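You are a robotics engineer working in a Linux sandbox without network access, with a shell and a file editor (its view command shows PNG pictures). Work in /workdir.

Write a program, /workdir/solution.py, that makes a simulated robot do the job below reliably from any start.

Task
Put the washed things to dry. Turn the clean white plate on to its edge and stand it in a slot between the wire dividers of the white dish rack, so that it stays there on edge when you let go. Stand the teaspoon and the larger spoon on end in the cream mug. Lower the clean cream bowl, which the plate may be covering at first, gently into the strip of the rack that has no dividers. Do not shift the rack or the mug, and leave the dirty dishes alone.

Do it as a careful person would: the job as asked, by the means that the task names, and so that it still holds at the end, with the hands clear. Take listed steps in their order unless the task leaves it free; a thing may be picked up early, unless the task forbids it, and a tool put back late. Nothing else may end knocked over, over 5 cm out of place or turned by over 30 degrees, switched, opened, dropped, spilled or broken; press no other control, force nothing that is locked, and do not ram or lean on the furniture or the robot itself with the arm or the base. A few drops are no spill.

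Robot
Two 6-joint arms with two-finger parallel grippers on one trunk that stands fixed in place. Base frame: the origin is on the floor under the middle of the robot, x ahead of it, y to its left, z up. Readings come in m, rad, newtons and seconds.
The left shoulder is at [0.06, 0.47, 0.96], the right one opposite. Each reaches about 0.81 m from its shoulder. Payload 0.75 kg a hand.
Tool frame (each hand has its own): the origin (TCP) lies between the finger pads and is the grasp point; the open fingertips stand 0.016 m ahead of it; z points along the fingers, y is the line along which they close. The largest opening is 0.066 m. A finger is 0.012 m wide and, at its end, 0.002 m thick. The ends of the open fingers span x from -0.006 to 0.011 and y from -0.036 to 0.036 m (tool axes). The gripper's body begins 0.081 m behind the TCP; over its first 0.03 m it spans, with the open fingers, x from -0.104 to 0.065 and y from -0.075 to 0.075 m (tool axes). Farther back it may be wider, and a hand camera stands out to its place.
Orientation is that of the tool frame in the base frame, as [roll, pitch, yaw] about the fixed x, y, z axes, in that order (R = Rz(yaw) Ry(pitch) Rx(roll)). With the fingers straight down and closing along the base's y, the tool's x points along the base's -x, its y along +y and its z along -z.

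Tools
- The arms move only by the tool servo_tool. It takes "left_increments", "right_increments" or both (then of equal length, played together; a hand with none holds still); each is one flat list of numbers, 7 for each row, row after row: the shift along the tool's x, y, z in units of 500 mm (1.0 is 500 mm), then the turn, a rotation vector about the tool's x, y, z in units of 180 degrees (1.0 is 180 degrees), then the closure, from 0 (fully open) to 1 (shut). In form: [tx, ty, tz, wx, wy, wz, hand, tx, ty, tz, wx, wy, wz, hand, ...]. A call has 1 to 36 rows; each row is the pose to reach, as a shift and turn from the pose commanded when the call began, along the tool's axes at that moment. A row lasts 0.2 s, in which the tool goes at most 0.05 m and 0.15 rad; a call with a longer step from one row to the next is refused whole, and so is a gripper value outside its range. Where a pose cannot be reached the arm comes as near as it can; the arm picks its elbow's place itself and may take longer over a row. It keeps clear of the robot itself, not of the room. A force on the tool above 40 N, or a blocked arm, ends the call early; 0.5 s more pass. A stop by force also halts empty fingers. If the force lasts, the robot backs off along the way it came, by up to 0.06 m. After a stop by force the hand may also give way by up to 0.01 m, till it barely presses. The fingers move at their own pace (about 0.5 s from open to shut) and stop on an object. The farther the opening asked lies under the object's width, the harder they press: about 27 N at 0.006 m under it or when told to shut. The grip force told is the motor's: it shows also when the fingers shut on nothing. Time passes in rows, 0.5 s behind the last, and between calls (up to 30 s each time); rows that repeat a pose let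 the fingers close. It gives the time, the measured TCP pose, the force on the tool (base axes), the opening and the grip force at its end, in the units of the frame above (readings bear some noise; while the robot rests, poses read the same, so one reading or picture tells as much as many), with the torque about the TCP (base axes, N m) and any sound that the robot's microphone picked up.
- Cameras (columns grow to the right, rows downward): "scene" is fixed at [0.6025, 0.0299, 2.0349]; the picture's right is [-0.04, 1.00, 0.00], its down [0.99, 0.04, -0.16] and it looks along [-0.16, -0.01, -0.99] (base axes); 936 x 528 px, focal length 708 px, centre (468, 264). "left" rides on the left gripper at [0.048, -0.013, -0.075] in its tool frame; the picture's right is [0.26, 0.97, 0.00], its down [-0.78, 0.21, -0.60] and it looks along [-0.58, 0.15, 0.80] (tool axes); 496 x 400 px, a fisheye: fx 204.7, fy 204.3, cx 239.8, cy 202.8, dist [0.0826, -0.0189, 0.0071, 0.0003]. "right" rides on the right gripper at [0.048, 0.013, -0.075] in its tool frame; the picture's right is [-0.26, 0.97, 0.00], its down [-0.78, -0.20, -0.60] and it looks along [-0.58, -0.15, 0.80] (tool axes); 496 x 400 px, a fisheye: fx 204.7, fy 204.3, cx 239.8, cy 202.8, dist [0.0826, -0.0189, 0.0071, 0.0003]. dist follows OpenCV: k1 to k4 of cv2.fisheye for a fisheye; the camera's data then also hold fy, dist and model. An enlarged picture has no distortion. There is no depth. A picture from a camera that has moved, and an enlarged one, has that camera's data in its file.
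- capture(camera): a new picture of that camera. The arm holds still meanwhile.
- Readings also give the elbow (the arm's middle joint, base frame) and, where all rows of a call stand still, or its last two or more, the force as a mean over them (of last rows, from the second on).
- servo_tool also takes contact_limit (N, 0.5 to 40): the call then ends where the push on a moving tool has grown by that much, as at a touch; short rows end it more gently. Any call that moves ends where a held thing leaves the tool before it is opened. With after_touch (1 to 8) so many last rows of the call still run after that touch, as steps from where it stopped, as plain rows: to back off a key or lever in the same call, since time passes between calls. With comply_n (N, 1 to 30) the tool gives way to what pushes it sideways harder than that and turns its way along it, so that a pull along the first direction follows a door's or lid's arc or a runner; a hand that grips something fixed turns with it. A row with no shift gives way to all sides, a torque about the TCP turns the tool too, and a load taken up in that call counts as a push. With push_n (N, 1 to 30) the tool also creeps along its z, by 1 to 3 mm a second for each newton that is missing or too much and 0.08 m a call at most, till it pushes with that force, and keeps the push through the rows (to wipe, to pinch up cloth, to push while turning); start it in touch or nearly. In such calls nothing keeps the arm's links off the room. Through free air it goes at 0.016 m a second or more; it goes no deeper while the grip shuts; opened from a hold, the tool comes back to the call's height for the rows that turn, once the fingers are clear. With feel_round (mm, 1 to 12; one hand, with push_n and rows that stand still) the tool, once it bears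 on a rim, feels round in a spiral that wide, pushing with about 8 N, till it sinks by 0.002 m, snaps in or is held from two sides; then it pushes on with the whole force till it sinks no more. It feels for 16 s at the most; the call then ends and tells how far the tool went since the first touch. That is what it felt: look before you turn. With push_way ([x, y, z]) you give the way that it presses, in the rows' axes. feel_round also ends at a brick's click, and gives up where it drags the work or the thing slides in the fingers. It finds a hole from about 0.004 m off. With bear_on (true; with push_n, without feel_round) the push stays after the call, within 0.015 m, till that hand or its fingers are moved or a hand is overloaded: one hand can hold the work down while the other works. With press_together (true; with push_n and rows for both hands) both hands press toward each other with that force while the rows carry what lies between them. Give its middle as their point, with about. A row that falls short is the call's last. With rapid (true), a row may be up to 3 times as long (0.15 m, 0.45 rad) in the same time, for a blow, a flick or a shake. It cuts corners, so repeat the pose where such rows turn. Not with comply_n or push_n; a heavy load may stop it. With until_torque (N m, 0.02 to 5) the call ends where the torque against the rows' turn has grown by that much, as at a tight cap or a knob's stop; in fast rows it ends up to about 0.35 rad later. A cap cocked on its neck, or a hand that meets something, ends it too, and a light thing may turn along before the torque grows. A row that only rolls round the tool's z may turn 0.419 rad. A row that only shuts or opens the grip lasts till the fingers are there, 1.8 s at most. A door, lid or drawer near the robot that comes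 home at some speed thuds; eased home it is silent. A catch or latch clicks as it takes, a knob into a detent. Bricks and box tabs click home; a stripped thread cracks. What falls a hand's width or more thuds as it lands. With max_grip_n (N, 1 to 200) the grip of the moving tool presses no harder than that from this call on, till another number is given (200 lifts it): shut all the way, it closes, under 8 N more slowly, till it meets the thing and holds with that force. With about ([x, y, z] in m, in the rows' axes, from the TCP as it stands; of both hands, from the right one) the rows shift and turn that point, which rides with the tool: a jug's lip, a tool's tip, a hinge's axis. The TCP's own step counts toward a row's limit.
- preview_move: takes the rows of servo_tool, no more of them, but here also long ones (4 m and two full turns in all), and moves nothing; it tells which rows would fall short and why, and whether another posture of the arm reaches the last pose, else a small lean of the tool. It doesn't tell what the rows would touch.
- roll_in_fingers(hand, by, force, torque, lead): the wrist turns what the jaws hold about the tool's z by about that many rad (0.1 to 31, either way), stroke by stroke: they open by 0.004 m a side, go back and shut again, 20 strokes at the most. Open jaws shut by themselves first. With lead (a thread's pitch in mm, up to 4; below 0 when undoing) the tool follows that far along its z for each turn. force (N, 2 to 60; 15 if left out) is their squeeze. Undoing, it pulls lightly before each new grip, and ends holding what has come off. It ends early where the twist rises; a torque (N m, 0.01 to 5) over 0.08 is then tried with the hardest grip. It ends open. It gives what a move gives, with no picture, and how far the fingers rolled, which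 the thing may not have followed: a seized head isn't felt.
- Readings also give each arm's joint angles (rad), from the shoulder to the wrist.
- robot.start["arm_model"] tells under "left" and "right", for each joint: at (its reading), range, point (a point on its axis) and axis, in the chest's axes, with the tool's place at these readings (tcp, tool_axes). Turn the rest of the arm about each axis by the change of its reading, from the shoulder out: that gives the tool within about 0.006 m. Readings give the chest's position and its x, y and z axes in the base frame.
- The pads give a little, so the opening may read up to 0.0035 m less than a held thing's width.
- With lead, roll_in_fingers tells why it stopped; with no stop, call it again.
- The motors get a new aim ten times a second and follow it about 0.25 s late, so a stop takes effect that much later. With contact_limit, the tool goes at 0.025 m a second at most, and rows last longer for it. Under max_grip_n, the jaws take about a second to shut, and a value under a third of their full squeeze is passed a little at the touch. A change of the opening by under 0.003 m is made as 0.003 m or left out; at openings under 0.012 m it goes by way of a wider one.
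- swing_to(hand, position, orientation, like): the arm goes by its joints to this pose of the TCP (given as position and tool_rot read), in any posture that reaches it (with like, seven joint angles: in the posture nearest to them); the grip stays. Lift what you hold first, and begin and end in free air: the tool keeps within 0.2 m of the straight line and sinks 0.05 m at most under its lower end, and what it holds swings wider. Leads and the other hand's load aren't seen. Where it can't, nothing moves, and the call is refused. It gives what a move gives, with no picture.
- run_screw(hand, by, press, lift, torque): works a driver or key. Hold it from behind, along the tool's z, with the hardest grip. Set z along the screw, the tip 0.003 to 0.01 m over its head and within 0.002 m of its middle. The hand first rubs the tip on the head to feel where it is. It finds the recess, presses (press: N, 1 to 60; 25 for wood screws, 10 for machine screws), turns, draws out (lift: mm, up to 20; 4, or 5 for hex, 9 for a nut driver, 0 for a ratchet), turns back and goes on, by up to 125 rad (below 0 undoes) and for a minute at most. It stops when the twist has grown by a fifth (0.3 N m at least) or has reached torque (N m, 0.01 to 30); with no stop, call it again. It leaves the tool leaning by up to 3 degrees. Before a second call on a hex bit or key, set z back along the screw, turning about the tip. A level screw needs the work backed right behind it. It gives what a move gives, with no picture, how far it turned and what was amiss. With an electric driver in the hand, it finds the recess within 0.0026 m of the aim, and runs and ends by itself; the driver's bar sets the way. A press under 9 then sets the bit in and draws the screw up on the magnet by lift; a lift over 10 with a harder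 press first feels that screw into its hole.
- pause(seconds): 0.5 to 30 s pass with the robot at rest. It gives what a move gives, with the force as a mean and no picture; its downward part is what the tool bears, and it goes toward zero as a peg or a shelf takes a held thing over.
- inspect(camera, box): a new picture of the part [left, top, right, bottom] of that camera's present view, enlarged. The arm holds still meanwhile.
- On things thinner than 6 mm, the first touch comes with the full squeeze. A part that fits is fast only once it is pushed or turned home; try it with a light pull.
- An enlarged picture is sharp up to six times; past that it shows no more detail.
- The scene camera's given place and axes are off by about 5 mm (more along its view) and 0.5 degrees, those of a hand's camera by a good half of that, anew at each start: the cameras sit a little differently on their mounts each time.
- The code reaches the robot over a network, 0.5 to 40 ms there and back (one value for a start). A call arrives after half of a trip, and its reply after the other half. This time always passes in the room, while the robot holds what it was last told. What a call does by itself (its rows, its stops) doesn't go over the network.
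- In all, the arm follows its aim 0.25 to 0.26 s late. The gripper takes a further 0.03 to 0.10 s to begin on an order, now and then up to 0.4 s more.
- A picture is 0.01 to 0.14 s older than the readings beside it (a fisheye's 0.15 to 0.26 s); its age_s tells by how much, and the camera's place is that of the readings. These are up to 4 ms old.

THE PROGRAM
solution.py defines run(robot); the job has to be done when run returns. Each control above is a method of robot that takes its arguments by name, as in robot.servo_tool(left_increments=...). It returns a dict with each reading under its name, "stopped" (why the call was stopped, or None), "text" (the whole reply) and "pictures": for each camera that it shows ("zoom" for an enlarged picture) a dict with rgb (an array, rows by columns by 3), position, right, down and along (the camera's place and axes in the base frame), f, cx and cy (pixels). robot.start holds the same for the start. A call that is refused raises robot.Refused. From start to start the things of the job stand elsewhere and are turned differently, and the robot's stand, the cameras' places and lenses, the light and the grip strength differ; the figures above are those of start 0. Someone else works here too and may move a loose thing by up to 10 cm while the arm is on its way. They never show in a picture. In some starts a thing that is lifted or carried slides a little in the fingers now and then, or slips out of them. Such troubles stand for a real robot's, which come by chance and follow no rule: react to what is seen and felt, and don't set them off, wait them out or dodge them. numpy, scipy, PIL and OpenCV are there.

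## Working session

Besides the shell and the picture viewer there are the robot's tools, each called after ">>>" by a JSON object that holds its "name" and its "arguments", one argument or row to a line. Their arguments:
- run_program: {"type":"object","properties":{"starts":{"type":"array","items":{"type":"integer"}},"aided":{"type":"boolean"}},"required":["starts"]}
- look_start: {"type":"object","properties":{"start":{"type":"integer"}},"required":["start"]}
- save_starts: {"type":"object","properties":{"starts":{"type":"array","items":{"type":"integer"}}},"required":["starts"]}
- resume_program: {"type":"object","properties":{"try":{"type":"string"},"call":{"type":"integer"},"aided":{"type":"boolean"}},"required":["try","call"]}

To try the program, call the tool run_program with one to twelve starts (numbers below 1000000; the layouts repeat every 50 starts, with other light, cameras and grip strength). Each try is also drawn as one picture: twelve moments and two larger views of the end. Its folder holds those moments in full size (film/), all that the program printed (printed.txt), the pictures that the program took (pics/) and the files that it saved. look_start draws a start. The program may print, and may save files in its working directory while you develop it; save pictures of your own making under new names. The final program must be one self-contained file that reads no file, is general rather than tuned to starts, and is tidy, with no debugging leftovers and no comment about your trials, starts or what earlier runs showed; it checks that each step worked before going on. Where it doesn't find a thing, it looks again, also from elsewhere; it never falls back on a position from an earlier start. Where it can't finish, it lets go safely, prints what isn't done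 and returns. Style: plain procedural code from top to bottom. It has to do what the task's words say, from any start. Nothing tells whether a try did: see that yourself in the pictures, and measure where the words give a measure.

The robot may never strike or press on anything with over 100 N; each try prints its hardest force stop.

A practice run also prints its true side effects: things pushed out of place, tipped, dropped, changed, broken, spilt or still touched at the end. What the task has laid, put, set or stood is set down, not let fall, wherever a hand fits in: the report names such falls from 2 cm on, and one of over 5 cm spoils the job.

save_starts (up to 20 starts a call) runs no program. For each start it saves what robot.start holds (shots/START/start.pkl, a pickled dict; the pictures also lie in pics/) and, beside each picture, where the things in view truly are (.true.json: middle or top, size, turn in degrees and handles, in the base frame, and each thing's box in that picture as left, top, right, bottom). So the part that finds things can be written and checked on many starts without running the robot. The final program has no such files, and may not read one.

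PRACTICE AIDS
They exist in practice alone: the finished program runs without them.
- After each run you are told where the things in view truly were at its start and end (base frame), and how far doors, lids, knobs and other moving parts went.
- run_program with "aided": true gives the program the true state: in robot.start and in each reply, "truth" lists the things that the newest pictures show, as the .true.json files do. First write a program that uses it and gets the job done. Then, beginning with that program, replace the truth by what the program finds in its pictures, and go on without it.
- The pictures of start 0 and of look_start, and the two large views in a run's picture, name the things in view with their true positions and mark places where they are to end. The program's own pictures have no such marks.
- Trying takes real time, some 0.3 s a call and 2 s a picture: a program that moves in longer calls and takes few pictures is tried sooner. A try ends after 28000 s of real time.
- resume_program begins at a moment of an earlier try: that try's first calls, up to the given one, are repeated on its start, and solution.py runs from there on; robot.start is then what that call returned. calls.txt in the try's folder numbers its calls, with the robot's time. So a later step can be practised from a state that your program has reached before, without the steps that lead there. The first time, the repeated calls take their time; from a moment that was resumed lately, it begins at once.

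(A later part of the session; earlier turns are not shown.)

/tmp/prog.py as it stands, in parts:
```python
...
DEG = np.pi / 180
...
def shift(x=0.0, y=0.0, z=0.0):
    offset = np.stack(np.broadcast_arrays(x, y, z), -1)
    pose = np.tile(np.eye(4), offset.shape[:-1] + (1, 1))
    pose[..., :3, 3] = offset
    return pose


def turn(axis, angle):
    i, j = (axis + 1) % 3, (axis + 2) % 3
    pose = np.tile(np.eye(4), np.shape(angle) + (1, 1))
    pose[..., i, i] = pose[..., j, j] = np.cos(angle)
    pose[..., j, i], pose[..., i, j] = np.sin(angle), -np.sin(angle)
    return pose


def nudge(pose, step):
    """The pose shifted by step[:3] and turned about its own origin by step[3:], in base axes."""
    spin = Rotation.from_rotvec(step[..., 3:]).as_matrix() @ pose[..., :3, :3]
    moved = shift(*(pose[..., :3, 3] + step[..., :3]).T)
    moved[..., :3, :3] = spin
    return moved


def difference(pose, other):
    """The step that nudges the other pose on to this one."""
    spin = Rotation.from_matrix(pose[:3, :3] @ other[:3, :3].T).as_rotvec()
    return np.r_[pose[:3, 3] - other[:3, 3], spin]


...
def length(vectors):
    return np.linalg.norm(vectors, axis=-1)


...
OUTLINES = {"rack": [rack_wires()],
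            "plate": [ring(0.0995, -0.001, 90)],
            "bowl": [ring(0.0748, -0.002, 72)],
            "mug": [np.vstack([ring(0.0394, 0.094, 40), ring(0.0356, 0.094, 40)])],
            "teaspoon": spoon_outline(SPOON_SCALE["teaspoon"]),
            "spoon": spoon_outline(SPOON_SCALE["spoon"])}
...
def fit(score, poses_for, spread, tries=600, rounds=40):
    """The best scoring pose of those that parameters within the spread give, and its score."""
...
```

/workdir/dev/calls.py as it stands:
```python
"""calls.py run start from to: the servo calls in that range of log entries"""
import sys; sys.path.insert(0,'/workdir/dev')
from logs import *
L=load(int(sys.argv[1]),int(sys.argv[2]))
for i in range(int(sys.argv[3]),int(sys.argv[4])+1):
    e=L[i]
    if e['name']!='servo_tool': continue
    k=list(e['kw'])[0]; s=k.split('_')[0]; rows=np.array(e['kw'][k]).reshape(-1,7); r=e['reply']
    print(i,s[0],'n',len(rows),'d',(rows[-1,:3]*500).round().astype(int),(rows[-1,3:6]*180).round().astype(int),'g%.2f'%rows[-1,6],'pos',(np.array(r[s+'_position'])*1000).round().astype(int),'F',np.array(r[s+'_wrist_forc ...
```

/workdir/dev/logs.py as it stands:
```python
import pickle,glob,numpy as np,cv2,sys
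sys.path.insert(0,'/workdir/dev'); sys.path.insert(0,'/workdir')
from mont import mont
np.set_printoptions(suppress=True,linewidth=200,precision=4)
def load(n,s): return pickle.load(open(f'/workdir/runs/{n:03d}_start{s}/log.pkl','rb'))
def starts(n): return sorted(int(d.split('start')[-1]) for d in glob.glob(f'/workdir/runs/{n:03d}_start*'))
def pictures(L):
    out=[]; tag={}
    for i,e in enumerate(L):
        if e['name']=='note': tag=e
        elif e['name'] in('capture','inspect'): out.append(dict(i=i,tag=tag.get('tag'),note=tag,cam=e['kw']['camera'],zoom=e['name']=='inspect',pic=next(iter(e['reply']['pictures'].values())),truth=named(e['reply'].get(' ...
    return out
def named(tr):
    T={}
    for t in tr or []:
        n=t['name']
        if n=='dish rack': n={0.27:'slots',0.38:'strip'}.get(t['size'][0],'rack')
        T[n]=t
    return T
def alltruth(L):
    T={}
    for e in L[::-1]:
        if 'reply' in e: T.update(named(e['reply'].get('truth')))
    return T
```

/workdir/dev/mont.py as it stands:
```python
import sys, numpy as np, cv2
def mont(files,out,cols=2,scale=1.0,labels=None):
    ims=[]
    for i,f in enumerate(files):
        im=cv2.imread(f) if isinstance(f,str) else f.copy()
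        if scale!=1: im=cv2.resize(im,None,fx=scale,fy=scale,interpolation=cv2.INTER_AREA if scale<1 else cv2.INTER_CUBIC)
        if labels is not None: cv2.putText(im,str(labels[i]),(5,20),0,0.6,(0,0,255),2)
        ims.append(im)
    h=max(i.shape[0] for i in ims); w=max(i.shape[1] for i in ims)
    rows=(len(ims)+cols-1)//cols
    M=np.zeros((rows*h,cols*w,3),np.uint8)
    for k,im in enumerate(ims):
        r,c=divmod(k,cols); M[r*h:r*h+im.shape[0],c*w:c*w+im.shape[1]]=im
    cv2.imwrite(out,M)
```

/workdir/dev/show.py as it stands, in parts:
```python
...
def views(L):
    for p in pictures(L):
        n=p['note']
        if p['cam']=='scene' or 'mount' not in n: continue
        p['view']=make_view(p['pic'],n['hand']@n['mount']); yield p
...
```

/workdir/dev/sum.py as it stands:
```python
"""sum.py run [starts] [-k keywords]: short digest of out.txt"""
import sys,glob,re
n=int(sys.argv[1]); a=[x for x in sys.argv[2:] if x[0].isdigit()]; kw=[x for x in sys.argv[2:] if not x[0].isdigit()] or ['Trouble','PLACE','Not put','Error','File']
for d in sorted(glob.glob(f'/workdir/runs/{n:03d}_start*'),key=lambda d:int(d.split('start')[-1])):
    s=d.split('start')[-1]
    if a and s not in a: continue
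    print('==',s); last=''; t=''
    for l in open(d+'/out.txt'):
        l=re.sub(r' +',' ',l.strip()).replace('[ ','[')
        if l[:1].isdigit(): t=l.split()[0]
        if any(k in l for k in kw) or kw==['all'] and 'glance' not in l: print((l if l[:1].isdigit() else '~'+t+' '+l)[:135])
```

View /workdir/view/b.png

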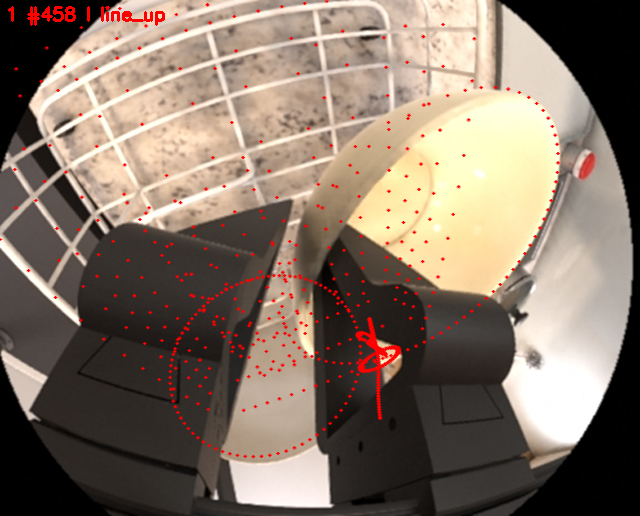

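View /workdir/view/a.png

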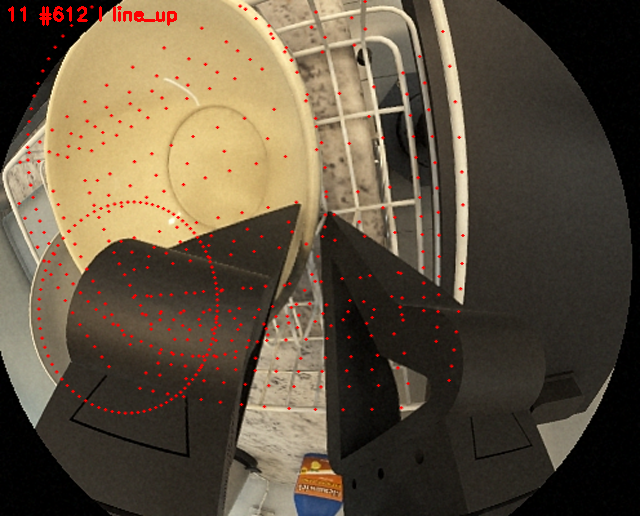

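```bash
cd /workdir && python3 dev/insert.py 19 bowl "[9,22]" | awk 'NR%2==0' | cut -c1-100; python3 dev/sum.py 19 9 22 bowl choose | tail -22
```

```text
9 450 true [-62 -17 180] 3 17.0 bel [-72 -20 168] 1 -22 F [-2  4 -2]
9 464 true [-72 -25 143] 5 13.0 bel [-71 -22 138] 4 27 F [ 19 -25   6]
9 478 true [-74 -23 184] 4 13.0 bel [-72 -25 180] 2 37 F [ 13 -14   9]
9 480 true [-75 -18 166] 2 13.0 bel [-73 -20 162] 0 -48 F [ 18 -25   7]
9 482 true [-74 -18 159] 2 13.0 bel [-72 -20 154] 0 22 F [ 17 -25   7]
9 484 true [-76 -18 155] 2 13.0 bel [-74 -19 151] 0 -86 F [ 6 -7 -4]
9 486 true [-75 -18 150] 2 13.0 bel [-73 -20 146] 0 9 F [  9 -14   4]
9 488 true [-75 -17 141] 2 13.0 bel [-73 -19 137] 0 -69 F [ 14 -17   6]
9 490 true [-76 -19 131] 2 13.0 bel [-74 -21 127] 0 22 F [ 13 -19   4]
9 492 true [-74 -18 121] 2 13.0 bel [-72 -19 116] 0 28 F [ 14 -21   3]
9 494 true [-75 -18 112] 2 13.0 bel [-73 -20 108] 0 28 F [ 15 -21   4]
9 496 true [-74 -18 104] 2 13.0 bel [-73 -20 100] 0 70 F [ 16 -20   2]
9 498 true [-76 -19  99] 2 13.0 bel [-75 -21  94] 0 -6 F [ 13 -19   1]
9 500 true [-75 -18  94] 2 13.0 bel [-73 -20  90] 0 23 F [ 12 -15   1]
9 502 true [-75 -17  91] 2 13.0 bel [-73 -19  87] 0 69 F [  8 -10   3]
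9 504 true [-77 -17  90] 2 13.0 bel [-75 -19  86] 0 -48 F [-6  7 -6]
9 506 true [-76 -18  90] 2 13.0 bel [-74 -20  86] 0 72 F [0 2 2]
9 508 true [-75 -19  83] 6 14.0 bel [-76 -21  81] 0 43 F [ 6 -8  6]
9 510 true [-74 -18  74] 10 17.0 bel [-79 -20  73] 0 -90 F [ 5 -8  6]
9 512 true [-74 -19  72] 10 17.0 bel [-79 -21  70] 0 19 F [ 1 -2  8]
9 514 true [-74 -20  69] 9 17.0 bel [-79 -22  67] 1 20 F [-5  4  5]
9 516 true [-74 -20  68] 9 17.0 bel [-78 -21  64] 0 23 F [-3 -1  8]
9 518 true [-74 -21  68] 9 17.0 bel [-78 -22  60] 0 19 F [-1 -8 12]
9 520 true [-74 -23  68] 10 18.0 bel [-78 -23  57] 1 18 F [  9 -23  15]
9 522 true [-74 -23  68] 11 18.0 bel [-79 -23  56] 1 19 F [  5 -15   6]
22 528 true [-56 -36 170] 5 -5.0 bel [-60 -40 186] 1 59 F [-3  4 -4]
22 538 true [-67 -43 181] 7 -8.0 bel [-69 -47 194] 0 -18 F [-11  17 -16]
22 554 true [-70 -78 198] 0 -16.0 bel [-69 -77 198] 1 45 F [-10  18 -16]
22 560 true [-70 -80 182] 1 -16.0 bel [-69 -81 180] 1 13 F [  8 -12   6]
22 562 true [-74 -79 169] 1 -16.0 bel [-73 -80 168] 0 37 F [ 12 -20   8]
22 564 true [-75 -79 161] 1 -16.0 bel [-74 -80 159] 0 -5 F [ 11 -20   7]
22 566 true [-75 -80 154] 1 -16.0 bel [-73 -81 152] 0 -22 F [ 11 -19   6]
22 568 true [-74 -78 146] 1 -16.0 bel [-73 -79 144] 0 24 F [ 4 -8 -4]
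22 570 true [-74 -79 142] 1 -16.0 bel [-73 -80 141] 0 28 F [  8 -14   5]
22 572 true [-75 -79 135] 1 -16.0 bel [-73 -80 134] 0 31 F [  9 -13   4]
22 574 true [-75 -79 126] 1 -16.0 bel [-73 -80 125] 0 -54 F [ 10 -14   4]
22 576 true [-75 -80 119] 1 -16.0 bel [-73 -80 118] 0 27 F [  8 -12   3]
22 578 true [-75 -79 113] 1 -16.0 bel [-74 -80 111] 0 -61 F [  8 -12   4]
22 580 true [-75 -80 106] 1 -16.0 bel [-73 -80 105] 0 13 F [  7 -11   4]
22 582 true [-75 -79 100] 1 -16.0 bel [-73 -80  99] 0 12 F [ 4 -9  3]
22 584 true [-74 -79  95] 1 -16.0 bel [-73 -79  94] 0 37 F [ 4 -7  3]
22 586 true [-75 -80  92] 1 -16.0 bel [-73 -80  91] 0 59 F [-2  3  0]
22 588 true [-74 -81  89] 2 -16.0 bel [-73 -81  87] 0 56 F [ 1 -5  7]
22 590 true [-72 -80  80] 8 -14.0 bel [-77 -80  76] 0 15 F [  5 -10   4]
22 592 true [-70 -79  72] 14 -12.0 bel [-79 -80  67] 0 -6 F [  7 -13   6]
22 594 true [-68 -79  68] 18 -12.0 bel [-79 -80  62] 0 -16 F [  5 -11   6]
22 596 true [-67 -79  67] 19 -11.0 bel [-78 -80  58] 0 27 F [ 4 -8 10]
22 598 true [-66 -79  68] 19 -10.0 bel [-77 -80  58] 1 11 F [-3 -1  0]
29 recognise bowl 3 best 0.00 other 0.24 NONE askew 0.34
29 choose 0.002 [0.23 0.34 0.17 0. -0.1 6.93 1.02 0. 0. -0.91]
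49 choose 0.001 [7.06 1.02 0. 0. -0.71]
126 choose 0.022 [-0.02 -0.49 0.37 -0.17 -0.86 0.21 -0.58 0.75 0.01 0.82]
126 choose 0.021 [0.01 -0.52 0.03 -0. 1. 0.1 -0.24 -1.41 -0.97]
178 choose 0.022 [-0.02 -0.49 0.34 -0.17 -0.84 0.21 1.93 0.75 0.01 0.36]
178 choose 0.021 [0.01 -0.52 0.01 -0. 1. 0.11 -0.25 -1.16 0.76]
243 choose 0.002 [-0.03 -0. 0.15 0. -0.93 0.18 0.55 -0.01 0. -0.84]
284 choose 0.001 [0.18 1.27 0. 0. 0.36]
302 choose 0.000 [0.48 1.47 0.11 0. -1. ]
318 choose 0.000 [0.24 1.25 -0.02 0. -0.4 ]
385 choose 0.002 [-0.04 0.01 0.07 0. -0.97 0.42 1.94 0.16 0. 0.81]
423 choose 0.001 [0.42 1.69 0.35 0. -0.95]
508 recognise bowl 3 best 0.68 other 0.24 [0.461 0.438 0.969] tilt 0 err [-1 -3 1]
508 choose 0.001 [0.84 0.23 0. 0. -0.99 -0.06 -2.18 0. 0. 0.89]
511 sight bowl 0.57 True [2. 1. -4.] 0deg err [1 -2 -2]
515 sight bowl 0.49 True [2. 2. -3.] 0deg err [4 0 -6]
527 choose 0.001 [-0.05 -2.18 0. 0. 0.59]
543 grip bowl 0.55 [7. 1. 6.] [6. -5. 0.] err [0 -1 -1]
545 choose 0.000 [-0.08 -2.35 0. 0. 0.55]
559 grip bowl 0.54 [1. 1. 2.] [0. 1. 1.] err [2 0 -2]
612 IN PLACE bowl 0.57 err [-1 4 0] true [0.334, -0.03, 0.967] 19
```

```bash
cd /workdir && python3 dev/show.py 19 22,9 is_in_place -raw >/dev/null; python3 - <<'E'
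import sys; sys.path.insert(0,'/workdir/dev')
from show import *
ims=[];lab=[]
for s in (22,9):
    L=load(19,s); P=[p for p in views(L) if p['i']>len(L)-40 and 'is_in_place' in p['tag']][-2:]
    for p in P:
        im=p['view'].picture['rgb'][:,:,::-1].copy(); k=700/max(im.shape[:2]); ims.append(cv2.resize(im,None,fx=k,fy=k,interpolation=cv2.INTER_CUBIC)); lab.append('%d %d %s'%(s,p['i'],p['cam']))
mont(ims,'/workdir/view/a.png',2,1,lab)
E
python3 dev/insert.py 18 bowl "[4]" | awk 'NR%2==0' | cut -c1-100 | tail -14
```

```text
4 560 true [ -71 -107  153] 2 -29.0 bel [ -72 -110  148] 0 -5 F [ 14 -21   5]
4 562 true [ -72 -108  144] 2 -29.0 bel [ -73 -110  139] 0 -80 F [ 14 -20   5]
4 564 true [ -74 -108  131] 2 -29.0 bel [ -75 -110  127] 0 67 F [ 14 -22   4]
4 566 true [ -74 -108  127] 2 -29.0 bel [ -74 -110  123] 0 -63 F [ 13 -22   4]
4 568 true [ -72 -106  122] 2 -29.0 bel [ -73 -109  118] 0 27 F [ 11 -19   3]
4 570 true [ -72 -106  112] 2 -29.0 bel [ -73 -109  107] 0 12 F [ 12 -18   2]
4 572 true [ -71 -106  112] 2 -29.0 bel [ -72 -109  107] 0 51 F [  8 -10   3]
4 574 true [ -73 -107  107] 2 -29.0 bel [ -74 -110  102] 0 27 F [ 5 -9  3]
4 576 true [ -73 -107  104] 2 -29.0 bel [ -74 -110  100] 0 17 F [ 3 -4  3]
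4 578 true [ -76 -106   98] 2 -29.0 bel [ -77 -109   93] 0 63 F [ 4 -5  4]
4 580 true [ -77 -107   90] 2 -29.0 bel [ -78 -110   86] 0 -3 F [ 5 -6  3]
4 582 true [ -77 -107   86] 2 -29.0 bel [ -78 -110   81] 0 56 F [ 2 -3  4]
4 584 true [ -77 -107   80] 2 -29.0 bel [ -78 -110   75] 0 61 F [-2  4 -1]
4 586 true [ -79 -107   77] 2 -29.0 bel [ -80 -110   72] 0 -16 F [ 1 -2  5]
```

View /workdir/view/a.png

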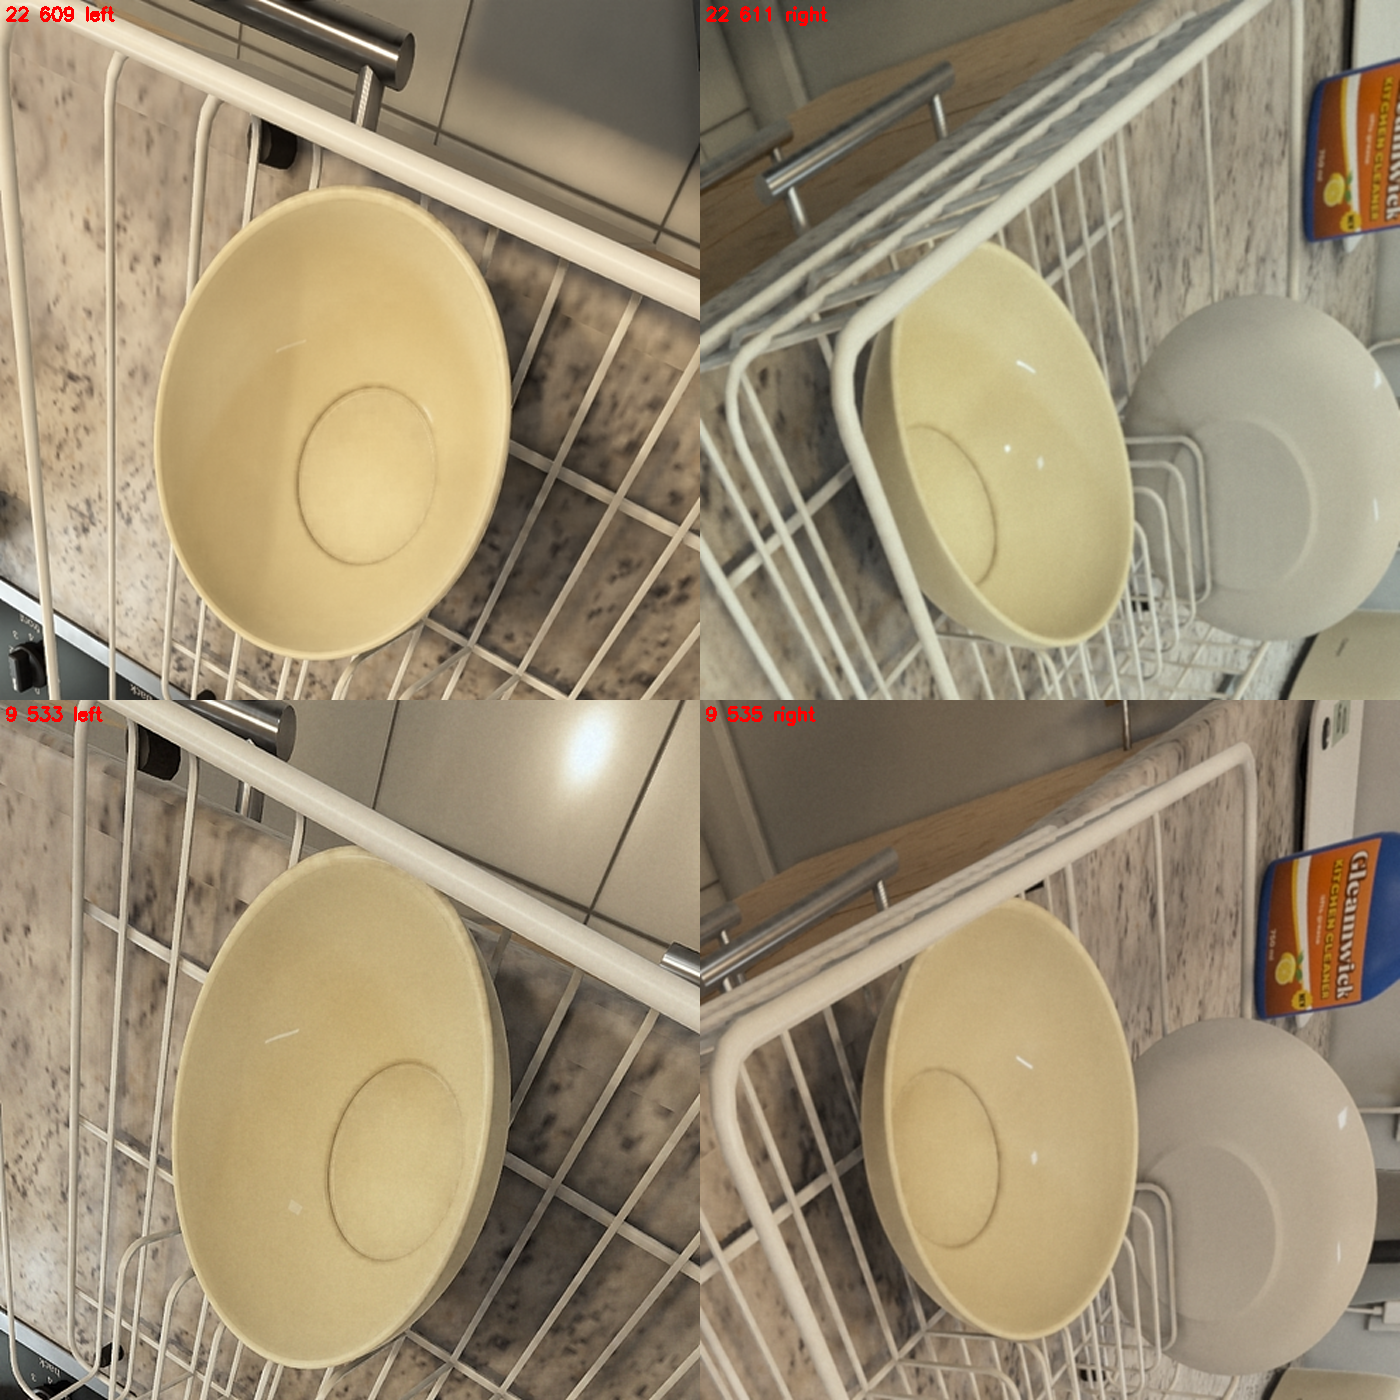

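```bash
cd /workdir && cat > dev/moved.py <<'E'
"""moved.py run [starts]: when the rack or the mug moved"""
import sys; sys.path.insert(0,'/workdir/dev')
from logs import *
import glob
n=int(sys.argv[1])
for s in ([int(x) for x in sys.argv[2:]] or starts(n)):
    L=load(n,s); last={}; held=''; out=[]
    for i,e in enumerate(L):
        if 'held' in e: held=e['held'][0]+':'+e['held'][3].split('<',2)[-1][:18]
        elif e['name']=='servo_tool': held=''
        T=named(e.get('reply',{}).get('truth'))
        for k,key in(('strip','top'),('mug','centre')):
            if k in T and key in T[k]:
                p=np.array(T[k][key][:2])*1000
                if k not in last: last[k]=p
                if np.linalg.norm(p-last[k])>2.5: out.append('%d %s %s %s'%(i,k,(p-last[k]).round().astype(int),held)); last[k]=p
    print(s,'; '.join(out[:8]))
E
python3 dev/moved.py 19; python3 dev/moved.py 18; python3 dev/calls.py 19 22 126 136 | cut -c1-130;  python3 dev/calls.py 19 11 160 170 | cut -c1-130
```

```text
1 
9 524 strip [-11  15] 
11 552 mug [2 6] ; 553 mug [ 2 -7] 
22 
1 
4 
9 
22 
126 r n 18 d [ 67  44 178] [-23  16  -2] g0.00 pos [ 354 -253 1044] F [14  7  5] w0.0659 bend1.79 
127 r n 6 d [ 17 -19  42] [-6  1  6] g0.00 pos [ 339 -254  998] F [13  7  3] w0.0659 bend2.00 
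130 r n 3 d [0 0 0] [0 0 0] g0.67 pos [ 339 -254  998] F [10  4  1] w0.0222 bend2.00 
131 r n 4 d [ 2  5 66] [-1 -2  1] g0.67 pos [ 337 -218  954] F [ 3 -1  6] w0.0222 bend2.10 
134 r n 1 d [0 0 3] [0 0 0] g0.67 pos [ 338 -217  950] F [2 0 7] w0.0222 bend2.10 
135 r n 1 d [1 0 2] [0 0 0] g0.67 pos [ 336 -215  948] F [ 3 -2  7] w0.0222 bend2.11 
136 r n 1 d [-1  0  2] [0 0 0] g0.67 pos [ 336 -215  946] F [ 1 -1  6] w0.0222 bend2.11 
161 r n 18 d [139   6 152] [ 6  6 14] g0.00 pos [ 291 -301 1048] F [11  9  7] w0.0660 bend1.92 
162 r n 5 d [ 33 -20  40] [2 1 3] g0.00 pos [ 260 -315 1002] F [10  8  4] w0.0660 bend2.13 
165 r n 3 d [0 0 0] [0 0 0] g0.67 pos [ 260 -315 1002] F [8 6 1] w0.0221 bend2.13 
166 r n 4 d [-9 -7 67] [-2  0 -3] g0.67 pos [ 274 -328  947] F [0 1 6] w0.0221 bend2.30 
169 r n 1 d [0 0 3] [0 0 0] g0.67 pos [ 275 -329  943] F [0 1 7] w0.0221 bend2.30 
170 r n 1 d [1 0 2] [0 0 0] g0.67 pos [ 275 -329  942] F [1 2 7] w0.0221 bend2.31 
```

```bash
cd /workdir && python3 dev/calls.py 19 22 137 175 | cut -c1-130 | awk 'NR%3==0 || /stopped/';  python3 dev/calls.py 19 11 171 205 | cut -c1-130| awk 'NR%3==0 || /stopped/'; python3 dev/calls.py 19 9 518 527 | cut -c1-130; python3 dev/calls.py 19 11 548 556 | cut -c1-130
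```

```text
139 r n 1 d [-1  1  2] [0 0 0] g0.67 pos [ 337 -210  939] F [-5 -4  3] w0.0222 bend2.10 
142 r n 1 d [ 1 -1  1] [0 0 0] g0.67 pos [ 336 -210  936] F [2 0 6] w0.0222 bend2.11 
145 r n 1 d [0 0 2] [0 0 0] g0.67 pos [ 336 -208  932] F [3 0 6] w0.0222 bend2.11 
148 r n 1 d [1 0 2] [0 0 0] g0.67 pos [ 335 -206  926] F [3 0 7] w0.0222 bend2.11 
151 r n 1 d [-1  0  2] [0 0 0] g0.67 pos [ 335 -204  921] F [-2 -5  7] w0.0222 bend2.11 
154 r n 1 d [0 0 2] [0 0 0] g0.67 pos [ 335 -203  921] F [-13 -21  19] w0.0229 bend2.12 
156 r n 1 d [0 0 2] [0 0 0] g0.67 pos [ 336 -202  921] F [ 1 -2  1] w0.0222 bend2.12 stopped in row 1 (right hand): the force on t
157 r n 3 d [0 0 0] [0 0 0] g0.67 pos [ 336 -203  921] F [0 0 1] w0.0222 bend2.12 
160 r n 18 d [  58   68 -148] [ 22  -7 -10] g0.67 pos [ 290 -266 1155] F [  1  -1 -10] w0.0222 bend1.51 
167 r n 13 d [  8 -38  -2] [-10 -12   3] g0.67 pos [ 249 -444 1199] F [ 7 -2 10] w0.0222 bend1.80 
173 r n 1 d [-1  0  2] [0 0 0] g0.67 pos [ 277 -329  936] F [0 2 7] w0.0221 bend2.31 
176 r n 1 d [0 0 2] [0 0 0] g0.67 pos [ 279 -331  930] F [1 0 8] w0.0221 bend2.32 
179 r n 1 d [0 0 2] [0 0 0] g0.67 pos [ 280 -330  924] F [-2  0  5] w0.0221 bend2.32 
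182 r n 1 d [-1  1  2] [0 0 0] g0.67 pos [ 282 -332  917] F [-2 -2  6] w0.0220 bend2.33 
185 r n 1 d [1 0 2] [0 0 0] g0.67 pos [ 283 -331  916] F [-2 -4 31] w0.0202 bend2.34 
188 r n 1 d [1 0 2] [0 0 0] g0.67 pos [ 283 -331  916] F [-7 -9 35] w0.0202 bend2.34 
189 r n 1 d [1 0 2] [0 0 0] g0.67 pos [ 282 -332  916] F [-3  0  4] w0.0215 bend2.34 stopped in row 1 (right hand): the force on t
191 r n 8 d [ 13   8 -89] [1 0 3] g0.67 pos [ 259 -316  994] F [ 1  0 -9] w0.0221 bend2.15 
198 r n 18 d [   2 -104   32] [-18   3   3] g0.67 pos [ 283 -406 1202] F [ 9  1 13] w0.0221 bend1.56 
205 r n 9 d [-26  65   9] [ 7 -3 -1] g0.67 pos [ 383 -318 1232] F [-13  -7 -19] w0.0221 bend1.01 
518 l n 1 d [-1 -3  3] [0 0 0] g1.00 pos [421  49 988] F [-1 -8 12] w0.0101 bend1.35 
519 l n 1 d [-1 -3  3] [0 0 0] g1.00 pos [421  48 985] F [  5 -16  13] w0.0101 bend1.36 
520 l n 1 d [ 0 -4  3] [1 0 0] g1.00 pos [421  48 984] F [  9 -23  15] w0.0105 bend1.37 
521 l n 1 d [-1 -3  3] [1 0 0] g1.00 pos [421  48 983] F [ 12 -26  17] w0.0105 bend1.37 
522 l n 1 d [ 2  1 -4] [0 0 0] g1.00 pos [421  49 983] F [  5 -15   6] w0.0105 bend1.37 
523 l n 3 d [0 0 0] [0 0 0] g0.55 pos [422  56 977] F [  2 -10   8] w0.0320 bend1.38 
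524 l n 7 d [ -1   4 -74] [-2  0 -1] g0.55 pos [ 400   75 1012] F [ 7 -9 -7] w0.0312 bend1.39 
525 l n 18 d [ 43  13 -88] [  -3  -10 -109] g0.55 pos [ 401   83 1110] F [  0  -2 -10] w0.0304 bend1.18 
526 l n 15 d [-18  13 -78] [  8  -3 -81] g0.55 pos [ 394  100 1190] F [ 0 -2 -7] w0.0304 bend1.01 
527 r n 11 d [  36 -103   61] [ 0  1 -1] g0.59 pos [ 353 -312 1151] F [11  0  6] w0.0269 bend1.97 
548 r n 1 d [4 1 0] [0 1 0] g1.00 pos [ 537 -350 1038] F [ 8  6 21] w0.0085 bend1.64 
549 r n 1 d [3 1 1] [0 1 0] g1.00 pos [ 537 -350 1038] F [-4 -5 20] w0.0083 bend1.64 
550 r n 1 d [3 1 1] [0 1 0] g1.00 pos [ 537 -350 1038] F [-5 -4 22] w0.0083 bend1.64 
551 r n 1 d [-4 -1 -1] [0 0 0] g1.00 pos [ 537 -350 1038] F [ 0 -3 18] w0.0083 bend1.64 
552 r n 3 d [0 0 0] [0 0 0] g0.59 pos [ 534 -344 1035] F [-5  0 17] w0.0270 bend1.63 
553 r n 6 d [  3  -6 -65] [ 1 -1 -2] g0.59 pos [ 488 -308 1028] F [-7 -9 -2] w0.0273 bend1.65 
554 r n 18 d [ -82 -122   40] [-5 41  6] g0.59 pos [ 474 -418 1118] F [ 0  0 -9] w0.0273 bend1.30 
555 r n 18 d [-17  -6 -22] [-41  27 -23] g0.59 pos [ 474 -424 1153] F [-11   2 -12] w0.0273 bend1.10 
556 r n 7 d [ -5 -16 -79] [-10  -9  -8] g0.59 pos [ 470 -470 1214] F [ -1   1 -11] w0.0273 bend0.99 
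```

```bash
cd /workdir && cat dev/t_hand.py | head -20; cat dev/logs.py; cat > dev/t_glance.py <<'E'
import sys; sys.path.insert(0,'/workdir/dev')
from show import *
def sc(view,hand,rack,reach=.018,swing=.045):
    seen,s=fit(partial(likeness,[view],OUTLINES['rack'],1.5),lambda step:hand@np.linalg.inv(nudge(hand,step.T))@rack,[reach]*3+[swing]*3,12000,100)
    return s,difference(rack@np.linalg.inv(seen)@hand,hand)
for r in eval(sys.argv[1]):
  for s in starts(r):
    L=load(r,s); k=0; seen=set()
    for p in views(L):
        n=p['note']
        if 'score' not in n or n['holds'] not in('plate','bowl') or (n['holds'],k>1) in seen and k>1: continue
        k=k+1; seen.add((n['holds'],k>1)); v=p['view']; rack=n['things']['rack']; hand=n['hand']
        a,d=sc(v,hand,rack); f=[sc(v,hand,rack@m)[0] for m in(shift(.05,.02),shift(-.04,.05),shift(0,.06),shift(.04,0)@turn(Z,.15))]
        print(r,s,p['i'],n['holds'],'%.2f'%a,'%.0fmm %.1f'%(length(d[:3])*1e3,length(d[3:])/DEG),np.round(f,2),flush=True)
E
python3 dev/t_glance.py "[18,19]"
```

```text
import sys,time; sys.path.insert(0,'/workdir/dev')
from logs import *; import build; S=build.module(); globals().update({k:v for k,v in vars(S).items() if k[0]!='_'})
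def draw(v,parts,pose,im=None,k=2,col=(0,0,255)):
    if im is None: im=cv2.resize(v.picture['rgb'][:,:,::-1].copy(),None,fx=k,fy=k,interpolation=cv2.INTER_CUBIC)
    for p in parts:
        u=pixels_of(v,carry(pose,p.mean(1)))
        for z in u: cv2.circle(im,(int((z.real+.5)*k*16-8),int((z.imag+.5)*k*16-8)),16,col,-1,cv2.LINE_AA,4)
    return im
if __name__=='__main__':
  n=int(sys.argv[1]); ims=[]
  for s in starts(n):
    L=load(n,s); P=pictures(L); d=L[0]['reply']
    v=make_view(d['pictures']['scene']); z=make_view(P[0]['pic'])
    C=scan(z,'rack',.9,(.25,.7,-.35,.35),.004,np.arange(0,360,2)*DEG)
    R=[fit([z],OUTLINES['rack'],lambda x:nudge(c,x.T),[.02,.02,.02,.1,.1,.05],2,1500,80) for c in C]; rack,sc=max(R,key=lambda r:r[1])
    print(s,'scene',rack[:3,3],np.degrees(rack[2,:2]),np.round([r[1] for r in R],2))
    for h in('left','right'):
        arm=SimpleNamespace(side=h); take_reading(arm,d); m=calibrate_mount(arm,d['pictures'][h])
        for p in P:
            if p['cam']!=h or p['zoom']: continue
import pickle,glob,numpy as np,cv2,sys
sys.path.insert(0,'/workdir/dev'); sys.path.insert(0,'/workdir')
from mont import mont
np.set_printoptions(suppress=True,linewidth=200,precision=4)
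def load(n,s): return pickle.load(open(f'/workdir/runs/{n:03d}_start{s}/log.pkl','rb'))
def starts(n): return sorted(int(d.split('start')[-1]) for d in glob.glob(f'/workdir/runs/{n:03d}_start*'))
def pictures(L):
    out=[]; tag={}
    for i,e in enumerate(L):
        if e['name']=='note': tag=e
        elif e['name'] in('capture','inspect'): out.append(dict(i=i,tag=tag.get('tag'),note=tag,cam=e['kw']['camera'],zoom=e['name']=='inspect',pic=next(iter(e['reply']['pictures'].values())),truth=named(e['reply'].get('truth'))))
    return out
def named(tr):
    T={}
    for t in tr or []:
        n=t['name']
        if n=='dish rack': n={0.27:'slots',0.38:'strip'}.get(t['size'][0],'rack')
        T[n]=t
    return T
def alltruth(L):
    T={}
    for e in L[::-1]:
        if 'reply' in e: T.update(named(e['reply'].get('truth')))
    return T
18 1 108 plate 0.64 3mm 0.5 [0.45 0.31 0.42 0.2 ]
18 1 138 plate 0.65 1mm 0.1 [0.45 0.32 0.45 0.19]
18 4 61 plate 0.71 5mm 0.9 [0.43 0.28 0.42 0.24]
18 4 527 bowl 0.51 1mm 0.1 [0.25 0.27 0.42 0.13]
18 9 64 plate 0.57 7mm 1.1 [0.32 0.33 0.37 0.24]
18 9 89 plate 0.60 5mm 0.7 [0.34 0.36 0.41 0.25]
18 22 58 plate 0.64 3mm 0.5 [0.38 0.26 0.42 0.23]
18 22 85 plate 0.62 3mm 0.5 [0.4  0.28 0.4  0.24]
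19 1 61 plate 0.65 0mm 0.0 [0.5  0.25 0.39 0.19]
19 1 443 bowl 0.43 0mm 0.0 [0.28 0.22 0.18 0.13]
19 9 61 plate 0.54 0mm 0.0 [0.34 0.31 0.37 0.2 ]
19 9 455 bowl 0.45 0mm 0.0 [0.25 0.23 0.39 0.14]
19 11 93 plate 0.56 0mm 0.0 [0.33 0.36 0.38 0.21]
19 11 612 bowl 0.32 6mm 0.6 [0.22 0.21 0.22 0.15]
19 22 58 plate 0.64 0mm 0.0 [0.39 0.3  0.38 0.2 ]
19 22 535 bowl 0.44 0mm 0.1 [0.23 0.22 0.35 0.18]
```

```bash
cd /workdir && cat > /tmp/fz.py <<'E'
import sys; sys.path.insert(0,'/workdir/dev')
from logs import *
rows=[]
for r in (18,19):
  for s in starts(r):
    L=load(r,s); prev={}
    for i,e in enumerate(L):
        if e['name']!='servo_tool' or 'reply' not in e: continue
        k=list(e['kw'])[0]; side=k.split('_')[0]; R=np.array(e['kw'][k]).reshape(-1,7); q=e['reply']; p=np.array(q[side+'_position'])
        if len(R)==1 and side in prev: rows.append((q[side+'_joint angles'][3],q[side+'_wrist_force'][2],(p-prev[side])[2]*1e3,np.linalg.norm(p-prev[side])*1e3))
        prev[side]=p
a=np.array(rows); mv=a[(a[:,2]<-1.5)]
for lo,hi in((0,.8),(.8,1.1),(1.1,1.5),(1.5,2),(2,3)):
    m=mv[(mv[:,0]>=lo)&(mv[:,0]<hi)]
    if len(m): print(lo,hi,len(m),np.percentile(m[:,1],[5,50,95,99,100]).round())
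E
python3 /tmp/fz.py
```

```text
0 0.8 12 [-12.  10.  15.  17.  17.]
0.8 1.1 124 [-21.   6.  14.  15.  16.]
1.1 1.5 252 [ 0.  5. 10. 12. 13.]
1.5 2 601 [ 1.  5.  7.  8. 14.]
2 3 251 [ 0.  6.  8. 31. 35.]
```

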